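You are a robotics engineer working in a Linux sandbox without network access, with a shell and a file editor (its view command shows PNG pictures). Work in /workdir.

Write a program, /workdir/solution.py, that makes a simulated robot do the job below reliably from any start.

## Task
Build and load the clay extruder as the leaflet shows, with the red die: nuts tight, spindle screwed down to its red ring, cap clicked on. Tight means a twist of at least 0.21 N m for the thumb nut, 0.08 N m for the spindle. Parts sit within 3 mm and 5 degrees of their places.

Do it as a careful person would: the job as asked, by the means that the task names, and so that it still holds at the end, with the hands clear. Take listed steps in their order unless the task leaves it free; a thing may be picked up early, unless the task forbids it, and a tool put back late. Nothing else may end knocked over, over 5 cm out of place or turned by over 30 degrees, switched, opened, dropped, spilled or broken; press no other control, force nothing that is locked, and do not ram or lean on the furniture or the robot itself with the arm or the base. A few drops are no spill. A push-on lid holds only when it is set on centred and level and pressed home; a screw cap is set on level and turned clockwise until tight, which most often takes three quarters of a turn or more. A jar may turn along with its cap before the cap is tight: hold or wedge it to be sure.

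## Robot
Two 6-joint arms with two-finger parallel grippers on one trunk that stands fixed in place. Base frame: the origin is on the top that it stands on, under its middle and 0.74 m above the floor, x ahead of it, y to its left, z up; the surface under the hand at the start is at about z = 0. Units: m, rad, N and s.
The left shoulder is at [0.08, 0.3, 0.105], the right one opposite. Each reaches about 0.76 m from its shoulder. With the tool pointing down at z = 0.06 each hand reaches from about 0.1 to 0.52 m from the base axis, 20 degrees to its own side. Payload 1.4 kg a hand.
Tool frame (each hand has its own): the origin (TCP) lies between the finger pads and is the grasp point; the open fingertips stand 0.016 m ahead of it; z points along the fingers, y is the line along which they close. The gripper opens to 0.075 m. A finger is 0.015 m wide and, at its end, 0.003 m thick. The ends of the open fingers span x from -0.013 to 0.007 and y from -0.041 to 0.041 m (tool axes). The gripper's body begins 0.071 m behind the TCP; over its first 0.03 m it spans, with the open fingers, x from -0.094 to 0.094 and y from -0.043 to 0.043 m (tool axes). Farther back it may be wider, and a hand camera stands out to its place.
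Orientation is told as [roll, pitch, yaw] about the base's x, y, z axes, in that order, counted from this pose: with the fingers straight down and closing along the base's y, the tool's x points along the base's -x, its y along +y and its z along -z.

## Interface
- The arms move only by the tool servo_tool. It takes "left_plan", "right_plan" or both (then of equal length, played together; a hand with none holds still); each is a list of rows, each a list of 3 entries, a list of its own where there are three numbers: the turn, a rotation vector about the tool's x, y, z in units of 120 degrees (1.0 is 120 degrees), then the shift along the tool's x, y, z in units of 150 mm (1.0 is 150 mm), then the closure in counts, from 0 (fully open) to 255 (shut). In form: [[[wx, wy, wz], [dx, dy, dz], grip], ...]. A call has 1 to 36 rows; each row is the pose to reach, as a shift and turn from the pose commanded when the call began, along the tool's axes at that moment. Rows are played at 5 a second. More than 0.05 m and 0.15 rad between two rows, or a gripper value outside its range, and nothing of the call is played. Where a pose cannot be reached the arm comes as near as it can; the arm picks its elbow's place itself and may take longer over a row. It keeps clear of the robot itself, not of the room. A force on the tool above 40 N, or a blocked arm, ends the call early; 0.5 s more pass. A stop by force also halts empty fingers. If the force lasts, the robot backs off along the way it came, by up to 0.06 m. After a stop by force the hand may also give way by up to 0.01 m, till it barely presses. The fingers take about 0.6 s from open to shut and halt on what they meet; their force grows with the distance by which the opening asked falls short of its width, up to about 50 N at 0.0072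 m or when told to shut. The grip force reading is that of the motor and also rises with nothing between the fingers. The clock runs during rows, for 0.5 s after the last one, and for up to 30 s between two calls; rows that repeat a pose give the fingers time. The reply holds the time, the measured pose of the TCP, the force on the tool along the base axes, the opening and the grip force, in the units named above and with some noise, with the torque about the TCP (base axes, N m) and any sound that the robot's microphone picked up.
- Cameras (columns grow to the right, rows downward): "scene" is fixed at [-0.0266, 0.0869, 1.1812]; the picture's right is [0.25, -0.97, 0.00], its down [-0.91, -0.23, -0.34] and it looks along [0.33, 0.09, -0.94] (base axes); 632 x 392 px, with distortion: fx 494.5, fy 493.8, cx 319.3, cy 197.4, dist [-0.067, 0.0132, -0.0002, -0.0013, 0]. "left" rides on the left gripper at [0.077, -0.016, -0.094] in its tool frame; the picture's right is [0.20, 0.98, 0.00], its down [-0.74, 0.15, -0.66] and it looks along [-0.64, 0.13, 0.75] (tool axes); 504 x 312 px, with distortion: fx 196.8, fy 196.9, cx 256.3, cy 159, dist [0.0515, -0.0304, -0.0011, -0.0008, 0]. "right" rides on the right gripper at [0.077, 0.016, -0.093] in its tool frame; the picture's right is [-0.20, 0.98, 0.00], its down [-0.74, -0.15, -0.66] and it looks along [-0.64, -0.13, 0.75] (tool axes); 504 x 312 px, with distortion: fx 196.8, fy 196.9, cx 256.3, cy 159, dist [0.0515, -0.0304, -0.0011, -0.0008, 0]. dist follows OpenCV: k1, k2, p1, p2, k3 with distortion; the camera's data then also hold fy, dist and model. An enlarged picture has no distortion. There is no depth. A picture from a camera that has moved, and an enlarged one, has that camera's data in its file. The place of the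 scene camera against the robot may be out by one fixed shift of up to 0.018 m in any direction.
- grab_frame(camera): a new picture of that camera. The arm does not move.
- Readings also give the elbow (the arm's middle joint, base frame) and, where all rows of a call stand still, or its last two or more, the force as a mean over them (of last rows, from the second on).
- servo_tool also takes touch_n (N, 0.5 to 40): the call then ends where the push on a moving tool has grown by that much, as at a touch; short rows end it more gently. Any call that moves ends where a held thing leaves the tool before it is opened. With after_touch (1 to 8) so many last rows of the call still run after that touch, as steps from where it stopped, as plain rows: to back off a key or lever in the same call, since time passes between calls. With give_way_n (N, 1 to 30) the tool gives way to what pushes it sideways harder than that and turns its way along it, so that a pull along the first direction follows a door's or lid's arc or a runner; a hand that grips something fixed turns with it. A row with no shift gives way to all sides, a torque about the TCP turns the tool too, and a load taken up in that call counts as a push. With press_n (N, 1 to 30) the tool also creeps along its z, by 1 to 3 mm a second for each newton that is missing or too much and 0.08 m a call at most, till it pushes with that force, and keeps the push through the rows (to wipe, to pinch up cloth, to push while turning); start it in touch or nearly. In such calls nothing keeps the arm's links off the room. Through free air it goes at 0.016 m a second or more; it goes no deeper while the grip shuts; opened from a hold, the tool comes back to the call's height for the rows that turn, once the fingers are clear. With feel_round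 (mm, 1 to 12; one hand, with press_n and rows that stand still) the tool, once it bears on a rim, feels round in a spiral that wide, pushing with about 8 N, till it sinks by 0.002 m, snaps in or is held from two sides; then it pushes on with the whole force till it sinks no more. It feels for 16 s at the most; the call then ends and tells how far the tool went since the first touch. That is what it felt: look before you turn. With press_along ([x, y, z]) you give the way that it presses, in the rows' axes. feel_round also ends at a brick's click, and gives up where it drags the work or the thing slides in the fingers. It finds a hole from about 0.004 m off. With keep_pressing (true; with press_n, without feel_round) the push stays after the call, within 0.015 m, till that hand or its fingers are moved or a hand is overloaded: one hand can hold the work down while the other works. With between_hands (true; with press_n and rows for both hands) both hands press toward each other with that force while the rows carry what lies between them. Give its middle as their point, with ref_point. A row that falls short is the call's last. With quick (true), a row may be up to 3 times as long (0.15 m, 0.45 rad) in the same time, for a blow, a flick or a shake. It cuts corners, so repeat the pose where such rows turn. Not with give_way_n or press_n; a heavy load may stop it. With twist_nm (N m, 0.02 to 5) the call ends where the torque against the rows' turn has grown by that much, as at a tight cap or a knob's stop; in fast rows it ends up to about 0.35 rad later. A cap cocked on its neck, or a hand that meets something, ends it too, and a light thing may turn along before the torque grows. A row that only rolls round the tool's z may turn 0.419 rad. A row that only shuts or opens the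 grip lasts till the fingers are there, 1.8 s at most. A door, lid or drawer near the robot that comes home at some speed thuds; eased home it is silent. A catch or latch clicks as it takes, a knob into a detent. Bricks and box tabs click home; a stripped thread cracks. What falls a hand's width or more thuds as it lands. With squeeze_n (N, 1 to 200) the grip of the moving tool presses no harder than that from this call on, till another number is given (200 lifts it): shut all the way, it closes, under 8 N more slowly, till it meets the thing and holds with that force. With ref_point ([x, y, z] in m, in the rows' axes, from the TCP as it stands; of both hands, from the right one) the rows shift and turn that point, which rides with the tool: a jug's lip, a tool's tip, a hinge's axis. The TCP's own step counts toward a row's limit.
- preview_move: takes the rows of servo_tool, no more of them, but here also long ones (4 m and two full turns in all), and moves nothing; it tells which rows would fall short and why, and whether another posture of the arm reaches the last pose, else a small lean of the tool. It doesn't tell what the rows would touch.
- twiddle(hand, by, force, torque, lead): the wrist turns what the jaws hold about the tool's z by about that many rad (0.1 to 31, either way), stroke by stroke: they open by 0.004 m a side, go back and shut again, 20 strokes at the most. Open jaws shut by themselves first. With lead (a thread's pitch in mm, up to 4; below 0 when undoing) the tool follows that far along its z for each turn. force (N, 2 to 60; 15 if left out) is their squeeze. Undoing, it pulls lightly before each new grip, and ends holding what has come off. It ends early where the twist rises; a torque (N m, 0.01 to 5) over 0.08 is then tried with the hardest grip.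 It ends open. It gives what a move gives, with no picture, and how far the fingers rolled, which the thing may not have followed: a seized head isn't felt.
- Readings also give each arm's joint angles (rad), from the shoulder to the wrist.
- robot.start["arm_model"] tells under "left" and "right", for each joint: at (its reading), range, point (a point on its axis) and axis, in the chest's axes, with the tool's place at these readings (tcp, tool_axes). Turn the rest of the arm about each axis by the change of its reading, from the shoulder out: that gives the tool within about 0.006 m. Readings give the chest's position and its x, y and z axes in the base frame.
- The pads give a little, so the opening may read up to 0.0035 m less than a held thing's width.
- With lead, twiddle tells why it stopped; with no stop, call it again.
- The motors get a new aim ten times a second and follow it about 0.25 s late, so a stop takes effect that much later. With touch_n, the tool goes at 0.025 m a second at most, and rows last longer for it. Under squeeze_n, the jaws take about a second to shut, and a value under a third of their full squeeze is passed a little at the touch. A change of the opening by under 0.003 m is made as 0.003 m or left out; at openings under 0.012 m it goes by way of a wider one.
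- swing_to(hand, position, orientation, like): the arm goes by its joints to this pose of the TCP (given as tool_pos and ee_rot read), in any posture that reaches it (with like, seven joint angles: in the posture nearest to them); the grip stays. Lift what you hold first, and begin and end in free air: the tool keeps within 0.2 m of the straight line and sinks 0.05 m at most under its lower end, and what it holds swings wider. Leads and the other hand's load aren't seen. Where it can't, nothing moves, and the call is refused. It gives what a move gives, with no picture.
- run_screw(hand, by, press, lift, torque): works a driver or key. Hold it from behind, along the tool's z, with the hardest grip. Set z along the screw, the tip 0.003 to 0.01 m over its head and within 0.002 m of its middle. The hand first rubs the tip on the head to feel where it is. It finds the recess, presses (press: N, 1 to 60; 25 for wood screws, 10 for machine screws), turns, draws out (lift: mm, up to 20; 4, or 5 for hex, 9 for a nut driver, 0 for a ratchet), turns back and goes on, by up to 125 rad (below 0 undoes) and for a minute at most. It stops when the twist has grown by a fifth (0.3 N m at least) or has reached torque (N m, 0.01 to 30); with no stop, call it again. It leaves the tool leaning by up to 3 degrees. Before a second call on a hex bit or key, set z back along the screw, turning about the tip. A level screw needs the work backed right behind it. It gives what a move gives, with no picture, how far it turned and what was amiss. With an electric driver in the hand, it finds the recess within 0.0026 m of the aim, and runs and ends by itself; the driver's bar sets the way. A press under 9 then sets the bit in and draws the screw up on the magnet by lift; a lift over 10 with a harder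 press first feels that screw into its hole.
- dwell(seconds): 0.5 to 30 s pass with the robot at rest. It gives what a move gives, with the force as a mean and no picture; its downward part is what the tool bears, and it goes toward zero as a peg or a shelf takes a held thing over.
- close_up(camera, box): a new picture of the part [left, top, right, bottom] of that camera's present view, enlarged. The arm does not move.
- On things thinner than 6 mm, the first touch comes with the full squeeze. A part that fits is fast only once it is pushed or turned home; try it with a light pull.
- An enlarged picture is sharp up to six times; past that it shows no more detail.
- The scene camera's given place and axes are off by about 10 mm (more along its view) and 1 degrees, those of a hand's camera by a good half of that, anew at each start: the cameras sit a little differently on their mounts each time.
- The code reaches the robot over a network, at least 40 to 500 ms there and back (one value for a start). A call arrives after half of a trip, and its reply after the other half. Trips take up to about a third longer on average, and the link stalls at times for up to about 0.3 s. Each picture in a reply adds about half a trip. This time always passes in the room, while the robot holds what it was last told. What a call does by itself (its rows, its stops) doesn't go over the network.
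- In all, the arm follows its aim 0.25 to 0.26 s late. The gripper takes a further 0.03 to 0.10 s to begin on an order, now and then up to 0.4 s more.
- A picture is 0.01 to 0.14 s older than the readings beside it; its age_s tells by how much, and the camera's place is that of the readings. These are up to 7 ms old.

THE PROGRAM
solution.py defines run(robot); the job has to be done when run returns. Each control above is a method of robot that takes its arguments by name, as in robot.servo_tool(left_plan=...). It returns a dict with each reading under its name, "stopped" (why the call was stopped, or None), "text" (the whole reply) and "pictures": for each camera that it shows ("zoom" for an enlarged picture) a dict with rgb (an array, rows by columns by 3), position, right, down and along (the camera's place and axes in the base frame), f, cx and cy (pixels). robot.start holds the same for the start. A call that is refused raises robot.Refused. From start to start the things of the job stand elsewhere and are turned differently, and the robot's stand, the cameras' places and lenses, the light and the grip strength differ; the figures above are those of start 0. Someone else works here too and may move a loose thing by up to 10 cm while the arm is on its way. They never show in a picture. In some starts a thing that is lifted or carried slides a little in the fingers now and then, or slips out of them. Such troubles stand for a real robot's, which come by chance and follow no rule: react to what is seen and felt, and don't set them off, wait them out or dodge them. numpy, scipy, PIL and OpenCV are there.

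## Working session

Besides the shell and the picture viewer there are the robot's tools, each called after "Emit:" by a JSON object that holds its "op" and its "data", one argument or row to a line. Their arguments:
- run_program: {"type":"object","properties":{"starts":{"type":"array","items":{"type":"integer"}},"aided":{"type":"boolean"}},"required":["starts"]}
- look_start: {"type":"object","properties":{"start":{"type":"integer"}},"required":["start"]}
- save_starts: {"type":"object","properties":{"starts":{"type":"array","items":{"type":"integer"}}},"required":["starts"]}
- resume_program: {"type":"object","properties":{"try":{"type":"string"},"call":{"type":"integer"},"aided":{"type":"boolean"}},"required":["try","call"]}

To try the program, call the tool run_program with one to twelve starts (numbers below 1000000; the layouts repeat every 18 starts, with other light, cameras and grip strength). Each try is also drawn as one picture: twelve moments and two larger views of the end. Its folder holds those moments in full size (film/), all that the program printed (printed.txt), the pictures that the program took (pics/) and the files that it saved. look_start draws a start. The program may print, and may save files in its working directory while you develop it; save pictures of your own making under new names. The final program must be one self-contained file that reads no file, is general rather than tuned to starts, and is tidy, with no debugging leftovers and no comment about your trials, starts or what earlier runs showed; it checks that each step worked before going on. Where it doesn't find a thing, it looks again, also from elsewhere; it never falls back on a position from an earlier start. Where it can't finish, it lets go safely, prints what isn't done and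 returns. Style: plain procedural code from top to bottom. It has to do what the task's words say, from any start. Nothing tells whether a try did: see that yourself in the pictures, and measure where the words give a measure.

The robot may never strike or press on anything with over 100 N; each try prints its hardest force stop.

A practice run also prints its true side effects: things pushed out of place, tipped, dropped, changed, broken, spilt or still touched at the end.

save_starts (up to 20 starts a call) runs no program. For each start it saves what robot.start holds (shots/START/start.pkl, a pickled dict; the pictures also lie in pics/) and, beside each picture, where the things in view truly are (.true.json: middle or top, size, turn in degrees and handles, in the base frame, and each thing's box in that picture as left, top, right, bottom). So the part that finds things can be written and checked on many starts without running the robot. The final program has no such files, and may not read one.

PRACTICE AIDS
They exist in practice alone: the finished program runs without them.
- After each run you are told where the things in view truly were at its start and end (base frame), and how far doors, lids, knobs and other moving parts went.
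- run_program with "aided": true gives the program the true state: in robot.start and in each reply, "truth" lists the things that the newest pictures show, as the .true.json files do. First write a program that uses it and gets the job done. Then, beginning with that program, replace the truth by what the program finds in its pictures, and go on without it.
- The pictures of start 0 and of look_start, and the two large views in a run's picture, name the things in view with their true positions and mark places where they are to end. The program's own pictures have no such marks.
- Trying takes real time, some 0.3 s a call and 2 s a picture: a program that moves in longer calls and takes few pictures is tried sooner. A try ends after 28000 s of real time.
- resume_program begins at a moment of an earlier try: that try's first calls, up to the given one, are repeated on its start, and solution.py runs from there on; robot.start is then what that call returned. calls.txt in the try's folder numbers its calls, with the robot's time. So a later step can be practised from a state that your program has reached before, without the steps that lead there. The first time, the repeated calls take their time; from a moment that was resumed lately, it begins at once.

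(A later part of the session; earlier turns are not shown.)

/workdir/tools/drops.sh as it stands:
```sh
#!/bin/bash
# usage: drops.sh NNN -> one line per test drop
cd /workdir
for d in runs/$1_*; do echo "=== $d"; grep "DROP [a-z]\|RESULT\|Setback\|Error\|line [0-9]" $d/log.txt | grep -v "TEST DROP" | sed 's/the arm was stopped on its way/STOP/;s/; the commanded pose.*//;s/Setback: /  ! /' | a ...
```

```bash
cd /workdir && tools/drops.sh 079 | cut -c1-220 && wc -l src/*.py && cat dev/t5.py
```

```text
=== runs/079_start0
 DROP die row 21 [321.2 154.9 53. ] t 219.3 calls 133 ! the fingers have missed the die.
RESULT die True 184 s 
 DROP barrel row 12 [362.9 297.4 110.5] t 343.5 calls 210RESULT barrel True 190 s 
 DROP slug row 5 [473.5 350.6 58.2] t 532.5 calls 316RESULT slug True 103 s 
 DROP slug row 13 [420.3 369.5 159.4] t 635.5 calls 377RESULT slug True 104 s 
 DROP piston row 29 [371.4 305. 193.1] t 741.1 calls 437RESULT piston True 217 s 
 DROP crosshead row 15 [283. 220.8 175.9] t 961.8 calls 563RESULT crosshead True 100 s 
 DROP nut row 10 [438.8 115.5 117.6] t 1057.6 calls 618RESULT nut True 84 s 
 DROP nut row 19 [414.4 338.5 182.5] t 1184.5 calls 693RESULT nut True 141 s 
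 DROP spindle row 31 [251.3 161.2 44.4] t 1293.8 calls 741RESULT spindle True 143 s 
 DROP handle row 27 [324.5 72. 101.5] t 1475.9 calls 837RESULT handle True 146 s 
 DROP cap row 15 [276.1 99. 106.3] t 1571.3 calls 889RESULT cap True 84 s 
=== runs/079_start1
 DROP die row 3 [ 77.1 -593.8 51. ] t 276.8 calls 172RESULT die True 165 s 
 DROP barrel row 3 [ 434.4 -145.9 72.4] t 369.8 calls 221RESULT barrel True 109 s 
 DROP slug row 24 [ 359.1 -192. 216.2] t 499.1 calls 291RESULT slug True 152 s 
 DROP slug row 11 [ 171.5 -606.5 56.9] t 828.9 calls 465RESULT slug True 304 s 
 DROP piston row 11 [ 433.3 -163.7 118.2] t 946.0 calls 531 ! the fingers have missed the tipped piston.
RESULT piston True 670 s 
 DROP crosshead row 0 [ 403.5 -217.4 174.7] t 1618.9 calls 883RESULT crosshead True 222 s 
 DROP nut row 11 [ 378. -564.7 113.7] t 1830.4 calls 1005RESULT nut True 133 s 
 DROP nut row 9 [ 424.8 -418. 140.2] t 1959.0 calls 1076RESULT nut True 73 s 
 DROP spindle row 17 [ 181. -423.1 26.8] t 2071.2 calls 1138RESULT spindle True 133 s 
 DROP handle row 6 [ 395.5 -483.3 67.6] t 2212.1 calls 1218RESULT handle True 132 s 
 DROP cap row 29 [ 350.9 -231.4 258.8] t 2307.8 calls 1271RESULT cap True 346 s 
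=== runs/079_start11
 ! the fingers have missed the die.
 DROP die row 15 [313.5 476.8 51.8] t 205.4 calls 142RESULT die True 159 s 
 DROP barrel row 6 [454.5 339.5 94.9] t 303.1 calls 204RESULT barrel True 134 s 
 DROP slug row 6 [252.5 528. 52.6] t 439.5 calls 282RESULT slug True 89 s 
 DROP slug row 10 [158.1 436.3 48.9] t 526.6 calls 339RESULT slug True 86 s 
 DROP piston row 4 [435.6 352.2 95.7] t 616.8 calls 394 ! the piston is no longer between the fingers.
RESULT piston True 158 s 
 DROP crosshead row 19 [388.4 291.9 206.6] t 768.8 calls 481RESULT crosshead True 105 s 
 DROP nut row 23 [449.4 170.9 143.1] t 877.4 calls 542RESULT nut True 85 s 
 DROP nut row 4 [473.6 192.3 55.6] t 965.7 calls 591RESULT nut True 74 s 
 DROP spindle row 7 [ 89.8 158.3 41.7] t 1078.7 calls 660RESULT spindle True 140 s 
 DROP handle row 13 [406.3 28.3 69.7] t 1212.0 calls 738RESULT handle True 120 s 
 DROP cap row 2 [374.7 304.6 284.4] t 1309.1 calls 785RESULT cap True 100 s 
=== runs/079_start13
 DROP die row 13 [222.2 291.8 95. ] t 219.6 calls 137 ! the fingers have missed the die.
 ! the die could not be taken.
 ! the fingers have missed the die.
RESULT die False 218 s [([0.277, 0.337, 0.008], 36.0, 180)]
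 DROP barrel row 5 [280.5 353. 59.6] t 442.2 calls 263 ! the tipped barrel lies where the fingers cannot take it.
 ! the tipped barrel lies where the fingers cannot take it.
 ! the tipped barrel lies where the fingers cannot take it.
RESULT barrel False 195 s [([0.141, 0.354, 0.028], 25.0, 90)]
 DROP slug row 8 [413.9 424.8 82.4] t 622.8 calls 354RESULT slug True 92 s 
 DROP slug row 16 [258.9 438. 57. ] t 760.5 calls 431RESULT slug True 164 s 
 DROP piston row 15 [402.6 299.7 119.3] t 896.8 calls 512RESULT piston True 120 s 
 DROP nut row 10 [263.5 172.9 70.4] t 1002.0 calls 570RESULT nut True 90 s 
 DROP nut row 6 [338.2 164.4 167.2] t 1090.3 calls 625RESULT nut True 105 s 
 DROP spindle row 23 [180.2 148.9 51.9] t 1253.8 calls 706RESULT spindle True 294 s 
 DROP handle row 28 [509.1 544.9 118.3] t 1538.9 calls 837RESULT handle True 179 s 
 DROP cap row 27 [381.7 259.7 244.8] t 1676.0 calls 906RESULT cap True 89 s 
=== runs/079_start16
 DROP die row 18 [ 319.8 -151.2 48.5] t 171.7 calls 109RESULT die True 146 s 
 DROP barrel row 3 [ 438.9 -196.9 64.5] t 302.0 calls 193RESULT barrel True 90 s 
 DROP slug row 23 [ 348.1 -299.1 180.3] t 401.8 calls 256RESULT slug True 113 s 
 DROP slug row 14 [ 346.2 -295.8 177. ] t 549.3 calls 360 ! the slug could not be taken.
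 ! the tipped slug lies where the fingers cannot take it.
 ! the tipped slug lies where the fingers cannot take it.
RESULT slug False 517 s [([0.362, -0.302, 0.083], -85.0, 0), ([0.378, -0.291, 0.162], -11.0, 0)]
 DROP piston row 7 [ 230.9 -256. 71. ] t 1023.6 calls 677RESULT piston True 77 s 
 DROP nut row 3 [ 441.5 -413.6 99.7] t 1105.7 calls 732RESULT nut True 88 s 
 DROP nut row 16 [ 366.4 -311.6 202.6] t 1199.6 calls 793 ! STOP (stopped in row 10 (right hand): the held thing left the tool
RESULT nut True 134 s 
 DROP spindle row 8 [ 165.6 -339.8 61. ] t 1391.8 calls 908 ! STOP (stopped in row 5 (right hand): the held thing left the tool
RESULT spindle True 222 s 
 DROP handle row 8 [ 356.2 -309.1 270.9] t 1559.3 calls 1002RESULT handle True 175 s 
 DROP cap row 16 [ 364.5 -295.2 258.8] t 1725.9 calls 1082RESULT cap True 98 s 
=== runs/079_start17
 DROP die row 13 [176.7 250.7 101. ] t 166.9 calls 117RESULT die True 102 s 
 DROP barrel row 4 [447.6 166.4 107.1] t 251.8 calls 173RESULT barrel True 133 s 
 DROP slug row 32 [410.4 344.2 167.5] t 400.3 calls 258RESULT slug True 135 s 
 DROP slug row 18 [307. 317. 163.3] t 697.3 calls 434 ! the fingers have missed the tipped slug.
 ! the tipped slug lies where the fingers cannot take it.
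 ! the fingers have missed the tipped slug.
RESULT slug False 524 s [([0.361, 0.3, 0.083], -119.0, 0), ([0.117, 0.312, 0.015], -28.0, 0)]
 DROP piston row 18 [363.6 299.6 173.7] t 1056.7 calls 656RESULT piston True 107 s 
 DROP nut row 17 [420.2 288.2 179.6] t 1166.2 calls 719RESULT nut True 116 s 
 DROP nut row 4 [254.1 -75.9 79.2] t 1282.3 calls 789RESULT nut True 96 s 
 DROP spindle row 29 [299.1 294.1 158.3] t 1437.7 calls 869RESULT spindle True 264 s 
 DROP handle row 7 [453. 293.3 199. ] t 1686.0 calls 1004RESULT handle True 230 s 
 DROP cap row 9 [481.9 88.8 126.7] t 1863.5 calls 1098RESULT cap True 83 s 
=== runs/079_start2
 DROP die row 22 [372. 304.2 215.2] t 238.0 calls 152 ! the fingers have missed the die.
 ! the fingers have missed the die.
 ! the fingers have missed the die.
RESULT die False 286 s [([0.454, 0.242, 0.008], -43.0, 180)]
 DROP barrel row 8 [378.9 306. 114.4] t 458.2 calls 292RESULT barrel True 216 s 
 DROP slug row 10 [492.8 405. 50.3] t 683.1 calls 412RESULT slug True 122 s 
 DROP slug row 7 [448. 378.8 135. ] t 808.5 calls 488RESULT slug True 115 s 
 DROP piston row 7 [428.2 425.5 80.2] t 916.3 calls 557RESULT piston True 110 s 
 DROP nut row 13 [457. 190.4 139.9] t 1032.9 calls 628 ! the nut could not be taken.
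 ! the nut could not be taken.
 ! the nut could not be taken.
RESULT nut False 368 s [([0.351, 0.151, 0.014], -91.0, 90), ([0.498, 0.135, 0.008], 173.0, 0)]
 DROP nut row 8 [495.3 187.3 132.4] t 1384.8 calls 807 ! STOP (stopped in row 6 (left hand): the held thing left the tool
 ! the nut could not be taken.
 ! the nut could not be taken.
RESULT nut False 252 s [([0.351, 0.151, 0.014], -91.0, 90), ([0.205, 0.684, 0.014], -30.0, 90)]
 DROP spindle row 31 [462.7 334. 190. ] t 1646.0 calls 936RESULT spindle True 171 s 
 ! the handle could not be taken.
 DROP handle row 3 [ 75.7 693.1 42.1] t 2491.4 calls 1527RESULT handle True 776 s 
 DROP cap row 10 [519.4 99.5 50.3] t 2590.9 calls 1587RESULT cap True 176 s 
=== runs/079_start3
 DROP die row 28 [ 301.9 -302.7 156.6] t 196.4 calls 118RESULT die True 183 s 
 DROP barrel row 3 [366.2 -9.1 57.5] t 359.1 calls 200RESULT barrel True 178 s 
 DROP slug row 14 [ 360.3 -302.4 175.9] t 547.1 calls 295RESULT slug True 155 s 
 DROP slug row 31 [ 301.8 -307.2 167.4] t 777.7 calls 410RESULT slug True 240 s 
 DROP piston row 6 [ 432.7 -208.4 104. ] t 932.5 calls 494RESULT piston True 120 s 
 DROP crosshead row 7 [ 287.9 -476.3 46.7] t 1060.3 calls 560RESULT crosshead True 126 s 
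 DROP nut row 20 [ 286.3 -400.8 128.3] t 1184.8 calls 619RESULT nut True 94 s 
 DROP nut row 16 [ 336.1 -457.8 78.2] t 1284.5 calls 668RESULT nut True 99 s 
 ! the spindle is no longer between the fingers.
 ! the spindle is not to be found.
 ! the spindle is not to be found.
 ! the spindle is not to be found.
RESULT spindle False 953 s [([0.303, -0.624, 0.012], 11.0, 82)]
 DROP handle row 8 [ 215.2 -601.4 49.8] t 2388.6 calls 1209RESULT handle True 148 s 
 DROP cap row 3 [ 464.2 -388.7 107.1] t 2482.0 calls 1259RESULT cap True 110 s 
=== runs/079_start4
 DROP die row 18 [ 367.5 -158.5 56.5] t 199.2 calls 135RESULT die True 138 s 
 DROP barrel row 11 [ 371.9 -297.7 122.8] t 286.2 calls 195RESULT barrel True 249 s 
 DROP slug row 6 [ 201.5 -470.9 48.3] t 572.9 calls 342RESULT slug True 142 s 
 DROP slug row 27 [ 214.5 -306. 101.8] t 691.7 calls 415RESULT slug True 106 s 
 DROP piston row 9 [ 452.1 -215.5 124.3] t 789.3 calls 478RESULT piston True 99 s 
 DROP crosshead row 26 [ 250.2 -335.4 64.7] t 896.7 calls 547RESULT crosshead True 107 s 
 DROP nut row 8 [ 460.1 -419.7 150.6] t 992.9 calls 604RESULT nut True 71 s 
 DROP nut row 5 [ 520.6 -302.3 35.8] t 1067.8 calls 652RESULT nut True 76 s 
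 DROP spindle row 26 [ 299.1 -296.9 151.1] t 1149.6 calls 700RESULT spindle True 182 s 
 DROP handle row 24 [ 387.9 -431.8 172.4] t 1353.0 calls 812RESULT handle True 133 s 
 DROP cap row 14 [ 437.6 -433.6 178.9] t 1459.6 calls 863RESULT cap True 171 s 
=== runs/079_start5
 DROP die row 20 [ 173.4 -152.3 85.2] t 173.2 calls 99RESULT die True 177 s 
 DROP barrel row 14 [ 317. -180.5 114.2] t 336.3 calls 179RESULT barrel True 171 s 
 DROP slug row 15 [ 382.9 -366. 113.5] t 511.5 calls 271RESULT slug True 108 s 
 DROP slug row 5 [ 352.8 -473.1 54.3] t 622.1 calls 337RESULT slug True 270 s 
 DROP piston row 13 [305.9 7.1 50. ] t 895.3 calls 475RESULT piston True 128 s 
 DROP crosshead row 13 [ 367.8 -199.7 217.5] t 1019.7 calls 542 ! the fingers have missed the crosshead.
 ! the fingers have missed the crosshead.
 ! the fingers have missed the crosshead.
RESULT crosshead False 524 s [([0.547, -0.193, 0.016], -112.0, 90)]
 DROP nut row 31 [345.7 -66.1 191.2] t 1542.8 calls 721RESULT nut True 93 s 
 DROP nut row 19 [ 360.7 -244.5 208.9] t 1634.0 calls 769RESULT nut True 88 s 
 DROP spindle row 10 [ 187.1 -225.1 41.5] t 1761.6 calls 841RESULT spindle True 170 s 
 DROP handle row 4 [ 379.5 -198.4 271.7] t 1932.2 calls 935RESULT handle True 165 s 
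 ! STOP (stopped in row 6 (right hand): the force on the tool passed its limit at 40 N (the readings are from after the stop)
 DROP cap row 11 [ 475.4 -276.2 178.3] t 2090.9 calls 1030RESULT cap True 132 s 
=== runs/079_start8
 DROP die row 20 [432.7 352. 108.5] t 203.9 calls 132 ! the die could not be taken.
 ! the fingers have missed the die.
RESULT die True 241 s 
 DROP barrel row 33 [337.8 249.4 97.5] t 434.4 calls 254RESULT barrel True 222 s 
 DROP slug row 9 [426.5 185. 48.7] t 660.4 calls 367RESULT slug True 128 s 
 DROP slug row 21 [346.2 253.1 191.8] t 805.0 calls 441 ! the fingers have missed the slug.
 ! the slug is not to be found.
 ! the fingers have missed the slug.
RESULT slug False 1266 s [([0.361, 0.251, 0.083], 24.0, 0), ([0.766, 0.111, 0.021], 88.0, 90)]
 DROP piston row 21 [257.9 222.8 157.1] t 2096.0 calls 1263RESULT piston True 222 s 
 DROP nut row 11 [435.3 325.4 177.4] t 2269.7 calls 1347RESULT nut True 107 s 
 DROP nut row 4 [442.6 299.8 120.7] t 2377.6 calls 1400RESULT nut True 76 s 
 DROP spindle row 4 [110.3 112.7 33.3] t 2513.2 calls 1474RESULT spindle True 149 s 
 DROP handle row 3 [443.9 408.2 195.6] t 2643.5 calls 1552RESULT handle True 163 s 
 DROP cap row 24 [350.8 200.2 250.8] t 2770.3 calls 1627RESULT cap True 230 s 
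=== runs/079_start9
 DROP die row 12 [ 327.7 -195. 190.3] t 190.5 calls 124 ! the fingers have missed the die.
 ! the fingers have missed the die.
 ! the fingers have missed the die.
RESULT die False 199 s [([0.067, -0.083, 0.008], -5.0, 180)]
 DROP barrel row 11 [ 406.6 -210. 102.9] t 354.0 calls 220RESULT barrel True 84 s 
 DROP slug row 9 [ 382.3 -216.9 149.7] t 446.2 calls 274RESULT slug True 105 s 
 DROP slug row 12 [ 403.5 -313.8 110.9] t 575.0 calls 362RESULT slug True 130 s 
 DROP piston row 11 [318.6 -30.5 52.2] t 702.3 calls 447RESULT piston True 155 s 
 DROP nut row 4 [ 377.3 -521.4 60.4] t 848.1 calls 537RESULT nut True 168 s 
 DROP nut row 6 [ 348.4 -424.5 110. ] t 1012.5 calls 644RESULT nut True 124 s 
 DROP spindle row 15 [ 168.2 -263.7 69.4] t 1218.9 calls 771RESULT spindle True 268 s 
 DROP handle row 8 [258.8 46.7 116.3] t 1462.5 calls 936RESULT handle True 177 s 
 DROP cap row 7 [ 454.5 -248.6 171.1] t 1588.4 calls 1023RESULT cap True 136 s 
    63 src/1_geometry.py
   102 src/2_shapes.py
   154 src/3_fit.py
   128 src/4_arm.py
   130 src/5_motion.py
   289 src/6_find.py
   203 src/7_route.py
   115 src/8_calibrate.py
   181 src/9_grasp.py
   277 src/A_handle.py
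    97 src/B_screw.py
   274 src/C_job.py
  2013 total
# drop campaign: every part is let go once on its way to the seat
import zlib
DROP=dict(armed=False,share=None,row=None);NAMES=dict(die='strap die',barrel='extruder barrel',slug='clay slug',handle='wing handle',nut='thumb nut',cap='lock cap')
RNG=np.random.default_rng(SEED)
_call5=call
def call(arm,control,**k):
    key=arm['hand']+'_plan'
    if control=='servo_tool' and DROP['row'] is not None and arm['held']:
        plan,n=k[key],DROP['row']
        if n<len(plan)-1:
            DROP['row']=None;g=max(0,int(255*(1-(reading(arm,'finger_gap')+.008)/.075)))
            _call5(arm,control,**{key:plan[:n]+[[r[0],r[1],g] for r in plan[n:n+2]]})
            r=_call5(arm,control,**{key:[[[0,0,0],[0,0,0],255]]*4});r['stopped']='TEST DROP'
            print('  DROP',arm['held']['kind'],'row',n,mm(tool_now(arm)@arm['held']['pose']),'t',r['time'],'calls',COUNT[0]);return r
        DROP['row']=max(0,n-len(plan))
    return _call5(arm,control,**k)
_follow5=follow
def follow(arm,path,*a,**k):
    if DROP['share'] is not None and arm['held']:
        DROP['row']=3+int(DROP['share']*max(len(path)-5,0));DROP['share']=None
    return _follow5(arm,path,*a,**k)
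def arm_drop():
    if DROP['armed']: DROP.update(armed=False,share=RNG.random()**POWER)
_bring5=bring
def bring(arm,*a): arm_drop();return _bring5(arm,*a)
COUNT=[0]
class Counting:
    def __init__(s,r): s.r=r;s.start=r.start;s.Refused=r.Refused
    def __getattr__(s,n):
        def f(**k): r=getattr(s.r,n)(**k);COUNT[0]+=1;return r
        return f
def dry(kind,y,z,turn=np.eye(4)):
    def step(arm):
        seat=stand_of(arm)@shift(0,y,z)@turn;seat=seat@spin(2,take(arm,kind,seat))
        if DROP['armed']:
            arm_drop();travel(arm,joints_for(arm,leaned(arm,shift(z=FREE[kind][1])@seat@inverse(arm['held']['pose']))))
        put_aside(arm)
        if kind in ('nut','slug'): arm['things'].append(arm['things'].pop(0))
    step.__name__='dry_'+kind;return step
_recover5=recover
def recover(arm):
    if arm['held'] and not is_holding(arm):
        pickle.dump({k:v for k,v in arm.items() if k!='robot'},open('state_drop_%d.pkl'%COUNT[0],'wb'))
    _recover5(arm)
def where(arm,kind):
    T=arm['robot'].close_up(camera='scene',box=[0,0,632,392]).get('truth',[])
    return [(t['centre'],t['yaw'],t['tilt']) for t in T if t['name']==NAMES.get(kind,kind)]
_measure2=measure;SAMPLES=[]
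def measure(arm,camera,kind,guess,doubt,listed=None,give=0.):
    LAST['view']=None;r=_measure2(arm,camera,kind,guess,doubt,listed,give);v=LAST['view']
    if upright(kind) in arm['fallen'] and v and upright(kind)==DROP.get('kind'):
        with open('samples.pkl','ab') as f:
            pickle.dump(dict(t=arm['reply']['time'],camera=camera,kind=kind,guess=guess,doubt=doubt,give=give,result=r,listed=listed is not None,
              things=[(t['kind'],t['pose']) for t in arm['things'] if t is not listed],tool=tool_now(arm),gap=reading(arm,'finger_gap'),truth=_truth(arm,upright(kind)),
              png=cv2.imencode('.png',np.asarray(LAST['pictures']['zoom']['rgb'],np.uint8))[1],pose=v['pose'],f=v['f'],centre=v['centre']),f)
    return r
def run(robot):
    global RNG
    RNG=np.random.default_rng([SEED,zlib.crc32(robot.start['text'].encode())])
    arm=get_ready(Counting(robot));attempt(arm,calibrate);attempt(arm,take_stock,1);real=True
    for kind,step,alt in (('die',seat_die,None),('barrel',seat_barrel,dry('barrel',0,.062)),('slug',load_slug,dry('slug',0,.134)),('slug',load_slug,dry('slug',0,.134)),
                 ('piston',seat_piston,dry('piston',0,.128)),('crosshead',seat_crosshead,None),('nut',None,dry('nut',POST,.189)),('nut',None,dry('nut',-POST,.189)),
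                 ('spindle',None,dry('spindle',0,.1775)),('handle',None,dry('handle',0,.2385)),('cap',None,dry('cap',0,.258))):
        step=step if real and step else alt
        if not step: continue
        DROP.update(armed=True,share=None,row=None,kind=kind);t=arm['reply']['time']
        ok=attempt(arm,step,4)
        if not ok:
            real=False;attempt(arm,stand_back,2)
            if arm['held']: let_go(arm,.075,.03)
        print('RESULT',kind,ok,'%.0f s'%(arm['reply']['time']-t),'' if ok else where(arm,kind))
        if not ok:
            arm['fallen'].discard(kind);COUNTS[kind]-=1
            for th in loose(arm,kind)[:1]: forget(arm,th);arm['doubted'].append(th)
run=guarded(run)
```

```bash
cd /workdir && cat src/1_geometry.py src/2_shapes.py src/6_find.py
```

```text
"""Builds and loads the clay extruder.

The scene camera finds the parts and the hand camera calibrates the working arm on the stand. Each part is then
measured by its outline, picked, measured again in the hand, set in its place by sight and touch, and checked.
Poses are 4 x 4 matrices in metres; the shapes of things are given in millimetres.
"""
import cv2
import numpy as np
from numpy.linalg import inv as inverse, norm
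from scipy.ndimage import gaussian_filter1d
from scipy.optimize import least_squares
from scipy.sparse.csgraph import dijkstra
from scipy.spatial import ConvexHull
from scipy.spatial.transform import Rotation


class Setback(Exception):
    """A step did not work; the text says what was seen or felt."""


# ---------------------------------------------------------------- poses

def shift(x=0., y=0., z=0.):
    pose = np.eye(4)
    pose[:3, 3] = x, y, z
    return pose


def spin(axis, angle):
    """Turns about the x, y or z axis (0, 1, 2) for one angle or an array of them."""
    pose = np.zeros(np.shape(angle) + (4, 4)) + np.eye(4)
    i, j = (axis + 1) % 3, (axis + 2) % 3
    pose[..., i, i] = pose[..., j, j] = np.cos(angle)
    pose[..., j, i] = np.sin(angle)
    pose[..., i, j] = -np.sin(angle)
    return pose


def frame(position=(0, 0, 0), turn=(0, 0, 0)):
    pose = shift(*position)
    pose[:3, :3] = Rotation.from_rotvec(turn).as_matrix()
    return pose


def rotvec(pose):
    return Rotation.from_matrix(pose[..., :3, :3].reshape(-1, 3, 3)).as_rotvec().reshape(pose.shape[:-2] + (3,))


def apply(pose, points):
    return np.asarray(points, float) @ pose[:3, :3].T + pose[:3, 3]


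def nudged(pose, change, pivot):
    """The pose shifted by change[:3] and turned by change[3:] about the pivot."""
    return frame(pivot + change[:3], change[3:]) @ shift(*-pivot) @ pose


def heading(pose):
    return np.arctan2(pose[1, 0], pose[0, 0])


def wrapped(angle, period=2 * np.pi):
    return (angle + period / 2) % period - period / 2
# ---------------------------------------------------------------- shapes

COLOURS = dict(table=(190, 165, 125), red=(182, 74, 58), steel=(150, 146, 140), mirror=(140, 126, 106),
               clay=(125, 116, 104), white=(200, 193, 175), blue=(60, 90, 101), black=(60, 60, 58),
               brass=(150, 112, 33), orange=(215, 125, 55), hole=(70, 60, 48), finger=(50, 48, 45),
               green=(55, 140, 80), yellow=(215, 180, 50), wood=(175, 135, 85))


def solid(colour, points, radius=0.):
    """A convex solid. For clearances it counts as its bounding box with corners of that radius."""
    points = np.array(points, float) / 1000
    hull, low, high = ConvexHull(points), points.min(0), points.max(0)
    return dict(colour=colour, points=points[hull.vertices], planes=np.unique(hull.equations.round(6), axis=0),
                middle=(low + high) / 2, half=(high - low) / 2, radius=radius / 1000)


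def lathe(colour, profile, x=0, y=0, sides=36, phase=0):
    """Solid of revolution from (radius, height) pairs."""
    angles = np.arange(sides) * 2 * np.pi / sides + phase
    return solid(colour, [(x + r * np.cos(a), y + r * np.sin(a), z) for r, z in profile for a in angles], max(profile)[0])


def rod(colour, radius, low, high, x=0, y=0, bevel=0, foot=0):
    return lathe(colour, [(radius - foot, low), (radius, low + foot), (radius, high - bevel), (radius - bevel, high)], x, y)


def disc(colour, radius, height, x=0, y=0, sides=36, phase=0):
    return lathe(colour, [(radius, height - .1), (radius, height + .05)], x, y, sides, phase)


def slab(colour, half_x, half_y, low, high, bevel=0):
    return solid(colour, [(i * (half_x - cut), j * (half_y - cut), z) for i in (-1, 1) for j in (-1, 1)
                          for cut, z in ((0, low), (0, high - bevel), (bevel, high))])


def die_shape(colour):
    return [rod(colour, 28, 0, 10, bevel=1), rod(colour, 22.5, 10, 16, bevel=1.5)]


def post_shape(y):
    bolts = [disc('steel', 6.6, 11.7, x, y * 1.332, 6, np.pi / 6) for x in (-42, 42)]
    return [rod('blue', 11, 5.5, 39.5, 0, y), rod('mirror', 7.5, 50.3, 166.7, 0, y), disc('steel', 7.5, 166.7, 0, y),
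            rod('steel', 4, 166.7, 196.7, 0, y, bevel=1.3), *bolts]


POST = .056
SHAPES = {
    'stand': [slab('blue', 55, 88, 0, 5.5), slab('blue', 37.8, 71.8, 39.5, 50.3)] + post_shape(56) + post_shape(-56),
    'die': die_shape('red'),
    'barrel': [rod('table', 28.5, 0, 84.9), disc('steel', 28.5, 85), disc('hole', 23.5, 85.05)],
    'tipped barrel': [rod('steel', 28.5, 0, 85), disc('mirror', 28.5, 0), disc('mirror', 28.5, 85.05),
                      disc('steel', 23.8, -.1), disc('steel', 23.8, 85.15)],
    'slug': [rod('clay', 21, 0, 30, bevel=3, foot=3)],
    'piston': [rod('white', 22.6, 0, 18), rod('steel', 11, 18, 36, bevel=1.5)],
    'crosshead': [slab('blue', 73, 16, 0, 14, bevel=1), disc('hole', 6.2, 14)] + [disc('hole', 4.7, 14, x) for x in (-56, 56)],
    'nut': [rod('brass', 14.7, 4.5, 16), rod('brass', 8.5, 0, 4.5)],
    'spindle': [rod('steel', 6, 18, 58), rod('steel', 6, -1, 14, foot=1.5), rod('red', 6.1, 14, 18), rod('steel', 14, 58, 72),
                rod('steel', 6, 72, 91), rod('steel', 4, 91, 101, bevel=1)],
    'handle': [rod('black', 14, 0, 18), slab('black', 52, 5.8, 2.3, 16),
               rod('black', 9.9, 0, 18, -52, bevel=2, foot=2), rod('black', 9.9, 0, 18, 52, bevel=2, foot=2)],
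    'cap': [rod('orange', 11, 0, 17, bevel=2.5)],
    'green die': die_shape('green'),
    'yellow die': die_shape('yellow'),
    'block': [slab('wood', 35, 35, 0, 34), disc('hole', 6.5, 34)],
    'bag': [slab('clay', 70, 120, 0, 85, bevel=10)],
    'leaflet': [slab('white', 4, 215, 0, 325)]}
MAST = [rod('black', 58, 0, 50), rod('black', 36, 0, 900)]
FOOT = [rod('black', 48, -105, 45), rod('black', 68, -105, 18), slab('black', 43, 113, -105, -44)]
LINKS = ([rod('black', 30, -20, 290)], [solid('black', [(x, y, z) for x in (-20, 270) for y in (-28, 28) for z in (30, 90)])],
         [rod('black', 36, -140, 25)])  # upper arm, forearm and wrist
FINGER = [(16, -6, 6, 2.5), (-11, -28, 6, 7), (-50, -60, 5, 25), (-70, -90, 5, 25)]  # z, x from, x to, thickness
# A part that has fallen on its side counts as a kind of its own until it is stood up again.
TIPPED = {'tipped ' + kind: kind for kind in ('barrel', 'slug', 'piston', 'nut', 'cap')}
SHAPES = {**{tipped: SHAPES[kind] for tipped, kind in TIPPED.items()}, **SHAPES}
LYING = {kind: shift(z=height / 1000) @ spin(1, np.radians(tilt)) @ shift(z=-middle / 1000)
         for kind, height, tilt, middle in (
             ('spindle', 12.5, 82, 50.5), ('tipped barrel', 28.5, 90, 42.5), ('tipped slug', 21, 90, 15),
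             ('tipped piston', 22.6, 90, 18), ('tipped nut', 14.7, 90, 8), ('tipped cap', 11, 90, 8.5))}
SYMMETRY = dict(dict.fromkeys(LYING, 2 * np.pi), stand=np.pi, crosshead=np.pi, handle=np.pi, block=np.pi / 2, bag=np.pi)


def upright(kind):
    return TIPPED.get(kind, kind)


def corners(shape):
    return np.vstack([part['points'] for part in shape])


def middle_of(thing):
    points = corners(SHAPES[thing['kind']])
    return apply(thing['pose'], (points.min(0) + points.max(0)) / 2)


def height_of(kind):
    return corners(SHAPES[kind])[:, 2].max()


def hand_shape(gap):
    body = solid('finger', [(x, y, z) for x in (-94, 8) for y in (-55, 55) for z in (-101, -70)])
    return [body] + [solid('finger', [(x, side * (500 * gap + y), z) for z, low, high, thick in section for x in (low, high)
                                      for y in (.3, thick)]) for side in (-1, 1) for section in (FINGER[:2], FINGER[1:])]
# ---------------------------------------------------------------- finding things on the table

COUNTS = {'stand': 1, 'leaflet': 1, 'die': 1, 'green die': 1, 'yellow die': 1, 'cap': 1, 'nut': 2, 'crosshead': 1, 'handle': 1,
          'block': 1, 'bag': 1, 'barrel': 1, 'piston': 1, 'slug': 2, 'spindle': 1}
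BULKY = ('leaflet', 'bag')
LONG = ('crosshead', 'handle')  # their sides fit anywhere along them, so fits also start from these slides, with no turn
SLIDES = [(slide, 0) for slide in (-.01, .01, -.02, .02, -.03, .03)]
TURNS = [(0, turn) for turn in (-.4, .4, -.8, .8, -1.2, 1.2, 1.6)]  # from above, a tipped part hardly shows which way it lies
SEEN = .22  # the least quality of a measurement that counts
CELL = .0025
GRID = np.stack(np.meshgrid(np.arange(-.06, .8, CELL), np.arange(-1, 1, CELL), indexing='ij'), -1)


def cells_of(places):
    """The grid's indices at these places."""
    return tuple(np.moveaxis(np.clip(((places - GRID[0, 0]) / CELL).astype(int), 0, np.array(GRID.shape[:2]) - 1), -1, 0))


def camera_pose(arm, camera):
    return arm['scene'] if camera == 'scene' else tool_now(arm) @ mount_of(arm)


def look(arm, camera, points=None, margin=0.):
    """An enlarged view of these points and a margin in metres round them, or the whole view. None if out of sight."""
    lens, pose = arm['lenses'][camera], camera_pose(arm, camera)
    size = np.array(np.shape(lens['rgb'])[1::-1])
    middle, half = size / 2, size / 2
    if points is not None:
        local = apply(inverse(pose), points)
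        if local[:, 2].min() < .01:
            return None
        flat = np.clip(local[:, :2] / local[:, 2:], -1.4, 1.4)
        radial = np.polyval([*lens.get('dist', [0, 0])[1::-1], 1], (flat ** 2).sum(1, keepdims=True))
        flat = flat * radial * lens['f'] + [lens['cx'], lens['cy']]
        middle = (flat.min(0) + flat.max(0)) / 2
        if (middle < 0).any() or (middle > size).any():
            return None
        half = size / 2 * np.clip(((np.ptp(flat, axis=0) + 2 * margin * lens['f'] / local[:, 2].mean()) / size).max(), 1 / 6, 1)
        middle = np.clip(middle, half, size - half)
    box = np.r_[middle - half, middle + half].round().astype(int).tolist()
    return make_view(arm['robot'].close_up(camera=camera, box=box)['pictures']['zoom'], pose)


def likelihood(tints, colour):
    """How much these tints, counted from the table's, speak for a colour, 0 to 1."""
    table = np.exp(-.5 * ((tints / [.05, .06, .12]) ** 2).sum(-1))
    if colour == 'table':
        return table / (table + .1)
    expected = TINTS[colour] - TINTS['table']
    chroma, lightness = .04 + .17 * norm(expected[:2]), .15 if colour in ('steel', 'mirror', 'brass') else .075
    own = np.exp(-.5 * (((tints - expected) / [chroma, chroma, lightness]) ** 2).sum(-1))
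    return own / (own + table + .1)


def table_tint(tints):
    """The table's tint in this light, from tints of which many are the table's."""
    strange = norm((tints - TINTS['table']) * [1, 1, .3], axis=1)
    return np.median(tints[strange <= np.median(strange)], 0)


def on_grid(view, image, height):
    """An image of this view laid on the grid at this height, and the cells that it reaches."""
    flat = pixels(view, np.dstack([GRID, np.full(GRID.shape[:2], height)]))
    return sample(image, np.clip(flat, -1, 9999)), ((flat > 0) & (flat < view['size'] - 1)).all(-1)


def changed_cells(first, view):
    """The cells near which the scene camera's view differs from its first one."""
    difference = view['tint'] - first['tint']
    difference, seen = on_grid(view, cv2.blur(norm(difference - np.median(difference, (0, 1)), axis=-1), (5, 5)), .015)
    return cv2.dilate(np.uint8(seen & (difference > .06)), np.ones((9, 9))) > 0


def plan_view(view, height):
    """The view's tints laid on the grid at this height, counted from the table's; far off where nothing is seen."""
    tints, seen = on_grid(view, view['tint'], height)
    table = seen & (abs(GRID - [.3, 0]) < [.25, .85]).all(-1)
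    return np.where(seen[..., None], tints - table_tint(tints[table]) if table.any() else 9, 9)


def footprint(kind, pose):
    """The colours that a thing shows from above, cell by cell, and the height at which it shows most."""
    reach = int(norm(apply(pose, corners(SHAPES[kind]))[:, :2], axis=1).max() / CELL) + 6
    cells = np.stack(np.meshgrid(*[np.arange(-reach, reach + 1)] * 2, indexing='ij'), -1)
    above = dict(pose=shift(z=10) @ spin(0, np.pi), f=10 / CELL, centre=np.zeros(2))
    depth, colour = first_hit(above, cells.reshape(-1, 2) * [1, -1], [(SHAPES[kind], pose)])
    return colour.reshape(cells.shape[:2]), 10 - np.median(depth[np.isfinite(depth)])


def candidates(view, kind, count, allowed, ground):
    """The likeliest poses of a kind of thing in the allowed cells: by its colours from above, with table or ground round it."""
    lying = LYING.get(kind, np.eye(4))
    colours, height = footprint(kind, lying)
    tints = plan_view(view, height)
    body = (colours != 'table').astype(np.uint8)
    masks = {name: colours == name for name in set(colours.ravel()) if (colours == name).sum() > 8}
    masks['table'] = cv2.dilate(body, np.ones((11, 11))) - cv2.dilate(body, np.ones((5, 5)))
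    chances = {name: np.float32(likelihood(tints, name)) for name in masks}
    chances['table'] = np.maximum(chances['table'], ground * (1 - np.max(list(chances.values()), 0)))
    yaws, scores = np.arange(0, SYMMETRY.get(kind, .1), np.radians(10)), []
    for yaw in yaws:
        turn = cv2.getRotationMatrix2D((len(body) // 2,) * 2, np.degrees(yaw), 1)
        sums = {name: cv2.filter2D(chances[name], -1, cv2.warpAffine(np.float32(mask), turn, body.shape),
                                   borderType=cv2.BORDER_CONSTANT) for name, mask in masks.items()}
        scores.append(sums.pop('table') / masks['table'].sum() * sum(sums.values()) / body.sum())
    best, found = np.max(scores, 0) * allowed, []
    while len(found) < count and best.max() > .12:
        cell = np.unravel_index(best.argmax(), best.shape)
        found.append(shift(*GRID[cell]) @ spin(2, yaws[np.argmax([score[cell] for score in scores])]) @ lying)
        best[norm(GRID - GRID[cell], axis=-1) < .025] = 0
    return found


def agreement(view, solids, pose, others=()):
    """How well a body's colours at this pose match the view, 0 to 1; NaN if it is mostly hidden."""
    flat = pixels(view, apply(pose, corners(solids)))
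    room = .3 * np.ptp(flat, axis=0).max()
    low, high = np.maximum(flat.min(0) - room, 0), np.minimum(flat.max(0) + room, view['size'] - 1)
    spots = np.stack(np.meshgrid(*np.linspace(low, high, 40).T), -1).reshape(-1, 2)
    (depth, colour), (hiding, _) = first_hit(view, spots, [(solids, pose)]), first_hit(view, spots, others)
    own, table = (colour != 'table') & (depth < hiding), np.isinf(depth) & np.isinf(hiding)
    inside = ((flat > 0) & (flat < view['size'])).all(1).mean()
    if (depth < hiding).sum() * inside < .45 * np.isfinite(depth).sum() or min(own.sum(), table.sum()) < 10:
        return np.nan
    tints = sample(view['tint'], spots[None])[0]
    tints = tints - table_tint(tints[table])
    return sum(likelihood(tints[own & (colour == name)], name).sum() for name in set(colour[own])) / own.sum()


def bodies(things, but=None):
    return [(SHAPES[thing['kind']], thing['pose']) for thing in things if thing is not but]


def in_view(arm, camera, but=None):
    """The bodies that may hide a thing from this camera or stand behind it."""
    known = bodies([thing for thing in arm['things'] if thing['kind'] not in BULKY], but)
    if camera != 'scene':
        return known + [(hand_shape(reading(arm, 'finger_gap')), tool_now(arm))]
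    for side in [dict(arm, hand=hand, foot=foot_of(hand)) for hand in ('left', 'right')]:
        known += zip([*LINKS, hand_shape(reading(side, 'finger_gap'))], side['foot'] @ np.array(links(motors(side))))
    return known


def slot_along_y(view, pose):
    """The die's pose, turned so that its y axis runs along the slot: the darkest line across the boss."""
    poses = pose @ spin(2, np.radians(np.arange(-90, 90, 1.)))
    line = [(x, y, .016) for x in (-.0015, 0, .0015) for y in np.linspace(-.012, .012, 25)]
    lightness = sample(view['smooth'], np.array([pixels(view, apply(turned, line)) for turned in poses])).mean((1, 2))
    return poses[gaussian_filter1d(lightness, 4, mode='wrap').argmin()]


def on_table(view, kind, pose, low=0., high=0.):
    """The pose made level and moved along the line of sight until the thing rests on a top between these heights."""
    lying, eye = LYING.get(kind, np.eye(4)), view['pose'][:3, 3]
    foot = pose @ inverse(lying)
    place = eye + (foot[:3, 3] - eye) * (eye[2] - np.clip(foot[2, 3], low, high)) / (eye[2] - foot[2, 3])
    return shift(*place) @ spin(2, heading(foot)) @ lying


def measure(arm, camera, kind, guess, doubt, listed=None, give=0.):
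    """Fits a thing within doubt of the guess. Returns its pose and the quality: 0 to 1, or NaN if it is hidden.

    It is taken to rest on the table, whose height may be out by the give, unless it has fallen against another thing
    and fits clearly better raised or tilted.
    """
    shape, others, thing = SHAPES[kind], in_view(arm, camera, listed), dict(kind=kind, pose=guess)
    view = look(arm, camera, apply(guess, corners(shape)), doubt + .008)
    if view is None:
        return guess, np.nan
    fallen = upright(kind) in arm['fallen']
    mirroring = kind == 'tipped barrel'  # its flank takes on the colours round it, so any edge counts, but most must fit
    view['lenient'] = float(mirroring)

    def fitted(start, height, tilt):
        spread = [doubt + .002, doubt + .002, height, tilt, tilt, .15 if kind in SYMMETRY else 1e-3]
        found = fit(view, shape, start, spread, others, search=doubt)
        found = fit(view, shape, found['pose'], spread, others, search=.003)
        if listed or kind == 'bag' or fallen and arm['changed'][cells_of(middle_of(thing)[:2])]:
            found = fit(dict(view, lenient=.6), shape, found['pose'], spread, others)
        score = found['score'] ** (1 + mirroring) * min(1, found['count'] / 25)
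        return found['pose'], score * agreement(view, shape, found['pose'], others)

    fits = []
    for slide, turn in [(0, 0)] + [(0, -.1), (0, .1)] * (kind in SYMMETRY) + SLIDES * (kind in LONG) + TURNS * (kind in TIPPED):
        start = nudged(on_table(view, kind, guess, -give, give) @ shift(slide), np.r_[0, 0, 0, 0, 0, turn], middle_of(thing))
        pose, quality = fitted(start, .015 if camera == 'scene' else .002, .01)
        fits.append((on_table(view, kind, pose, -give, give), quality))
        if not quality < .55:
            break
    neighbours = [other for other in arm['things'] if other is not listed]
    if fallen and (covered([thing]) & covered(neighbours)).any():
        for start in [guess] + [on_table(view, kind, guess, top, top) for top in (.006, .016, .033, .05)]:
            pose, quality = fitted(start, .008, .2)
            if apply(pose, corners(shape))[:, 2].min() > -.004 and quality > SEEN + .15:
                fits.append((pose, quality - .15))
    pose, quality = max(fits, key=lambda found: np.nan_to_num(found[1], nan=SEEN))
    return slot_along_y(view, pose) if kind == 'die' else pose, quality


def covered(things):
    """The cells of the grid that these things cover."""
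    taken = np.zeros(GRID.shape[:2], np.uint8)
    for solids, pose in bodies(things):
        cells = (apply(pose, corners(solids))[:, :2] - GRID[0, 0]) / CELL
        cv2.fillConvexPoly(taken, cv2.convexHull(np.int32(cells[:, ::-1])), 1)
    return taken > 0


def within_reach(arm, kind):
    """The cells, beside the robot's feet and mast, that are near enough to the shoulder on the stand's side to matter."""
    sides = [np.sign(thing['pose'][1, 3]) for thing in arm['things'] if thing['kind'] == 'stand'] or [-1, 1]
    near = np.min([norm(GRID - [.06, .3 * side], axis=-1) for side in sides], 0) < (.76 if kind in BULKY else .66)
    return near & (abs(abs(GRID) - [.06, .3]) > [.04, .1]).any(-1) & (norm(GRID, axis=-1) > .055)


def find_leaflet(view, allowed):
    """Finds the leaning leaflet by its foot: an edge as long as its width, with white behind it and none before."""
    white = np.float32(likelihood(plan_view(view, 0), 'white') > .4)
    cells, yaws, scores = np.mgrid[-120:121, -120:121] * CELL, np.radians(np.arange(-30, 31, 2)), []
    for yaw in yaws:
        behind, along = np.tensordot(spin(2, -yaw)[:2, :2], cells, 1)
        edge = np.sign(behind) * (abs(behind) < .02) * np.where(abs(along) < .212, 1, -(abs(along) < .29).astype(int))
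        face = (abs(behind - .11) < .03) & (abs(along) < .12)
        template = np.float32(edge * CELL ** 2 / (.02 * .424) + .5 * face / face.sum())
        scores.append(cv2.filter2D(white, -1, template) * allowed * (abs(GRID[..., 0] - .5) < .2))
    turn, *cell = np.unravel_index(np.argmax(scores), np.shape(scores))
    pose = shift(*GRID[tuple(cell)]) @ spin(2, yaws[turn]) @ spin(1, np.radians(35))
    return [dict(kind='leaflet', pose=pose)] if np.max(scores) > .9 else []


def bare_table(arm, view):
    """Points of the table that this view shows with nothing near them but the parts, which are kept track of."""
    parts = cv2.dilate(np.uint8(covered([thing for thing in arm['things'] if thing['kind'] in GRIPS])), np.ones((17, 17)))
    bare = cv2.blur(np.float32(parts | (likelihood(plan_view(view, 0), 'table') > .5)), (28, 28))[::8, ::8] > .93
    return np.c_[GRID[::8, ::8][bare], np.zeros(bare.sum())]


def missing(arm):
    kinds = [upright(thing['kind']) for thing in arm['things']]
    return {kind: count - kinds.count(kind) for kind, count in COUNTS.items() if kinds.count(kind) < count}


def list_found(arm, thing):
    """Lists a thing in place of a doubted one. If it lies where that was missed, it is only hard to see there."""
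    kind = upright(thing['kind'])
    arm['things'].append(thing)
    away = [norm((other['pose'] - thing['pose'])[:2, 3]) if upright(other['kind']) == kind else np.inf
            for other in arm['doubted']]
    thing['faint'] = min(away, default=np.inf) < .012
    arm['doubted'] = [other for other, distance in zip(arm['doubted'], away)
                      if np.isinf(distance) or (kind in missing(arm) and distance > .03)]


def pick_out(arm, camera, view, kind, count):
    """Lists up to so many things of a kind that this view shows.

    A fallen one may lie on its side or on another thing, and is less likely where the scene camera has seen no change.
    """
    cover, likely, found = covered(arm['things']), np.ones(GRID.shape[:2]), []
    ways = [(kind, ~cover, False)]
    if kind in arm['fallen']:
        likely[~arm['changed']] = .6
        ways += [(tipped, ~cover, False) for tipped in TIPPED if upright(tipped) == kind] + [(kind, cover, cover)]
    for way, cells, ground in ways:
        fits = []
        for guess in candidates(view, way, count + 3, likely * (cells & within_reach(arm, kind)), ground):
            fits.append(measure(arm, camera, way, guess, .03 if way in ('stand', 'bag', 'tipped barrel') else .01))
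            if sum(quality > .45 for _, quality in fits) >= count:
                break
        fits = [(pose, quality * likely[cells_of(middle_of(dict(kind=way, pose=pose))[:2])]) for pose, quality in fits]
        found += [(quality - .1 * (way in TIPPED), dict(kind=way, pose=pose)) for pose, quality in fits if quality > SEEN]
    for _, thing in sorted(found, key=lambda item: -item[0]):
        apart = all(distance_to(solids, pose, middle_of(thing)) > .003 for solids, pose in bodies(arm['things']))
        if apart and kind in missing(arm):
            list_found(arm, thing)


def scan(arm, camera):
    """Adds to the list of things those that are missing from it and that this camera shows now."""
    view = look(arm, camera)
    if camera == 'scene':
        arm['changed'] = changed_cells(arm.setdefault('first view', view), view)
    for kind, count in missing(arm).items():
        if kind != 'leaflet':
            pick_out(arm, camera, view, kind, count)
        elif camera == 'scene':
            arm['things'] += find_leaflet(view, within_reach(arm, kind))
    if camera == 'scene':
        arm['bare'] = np.vstack([arm['bare'], bare_table(arm, view)])
```

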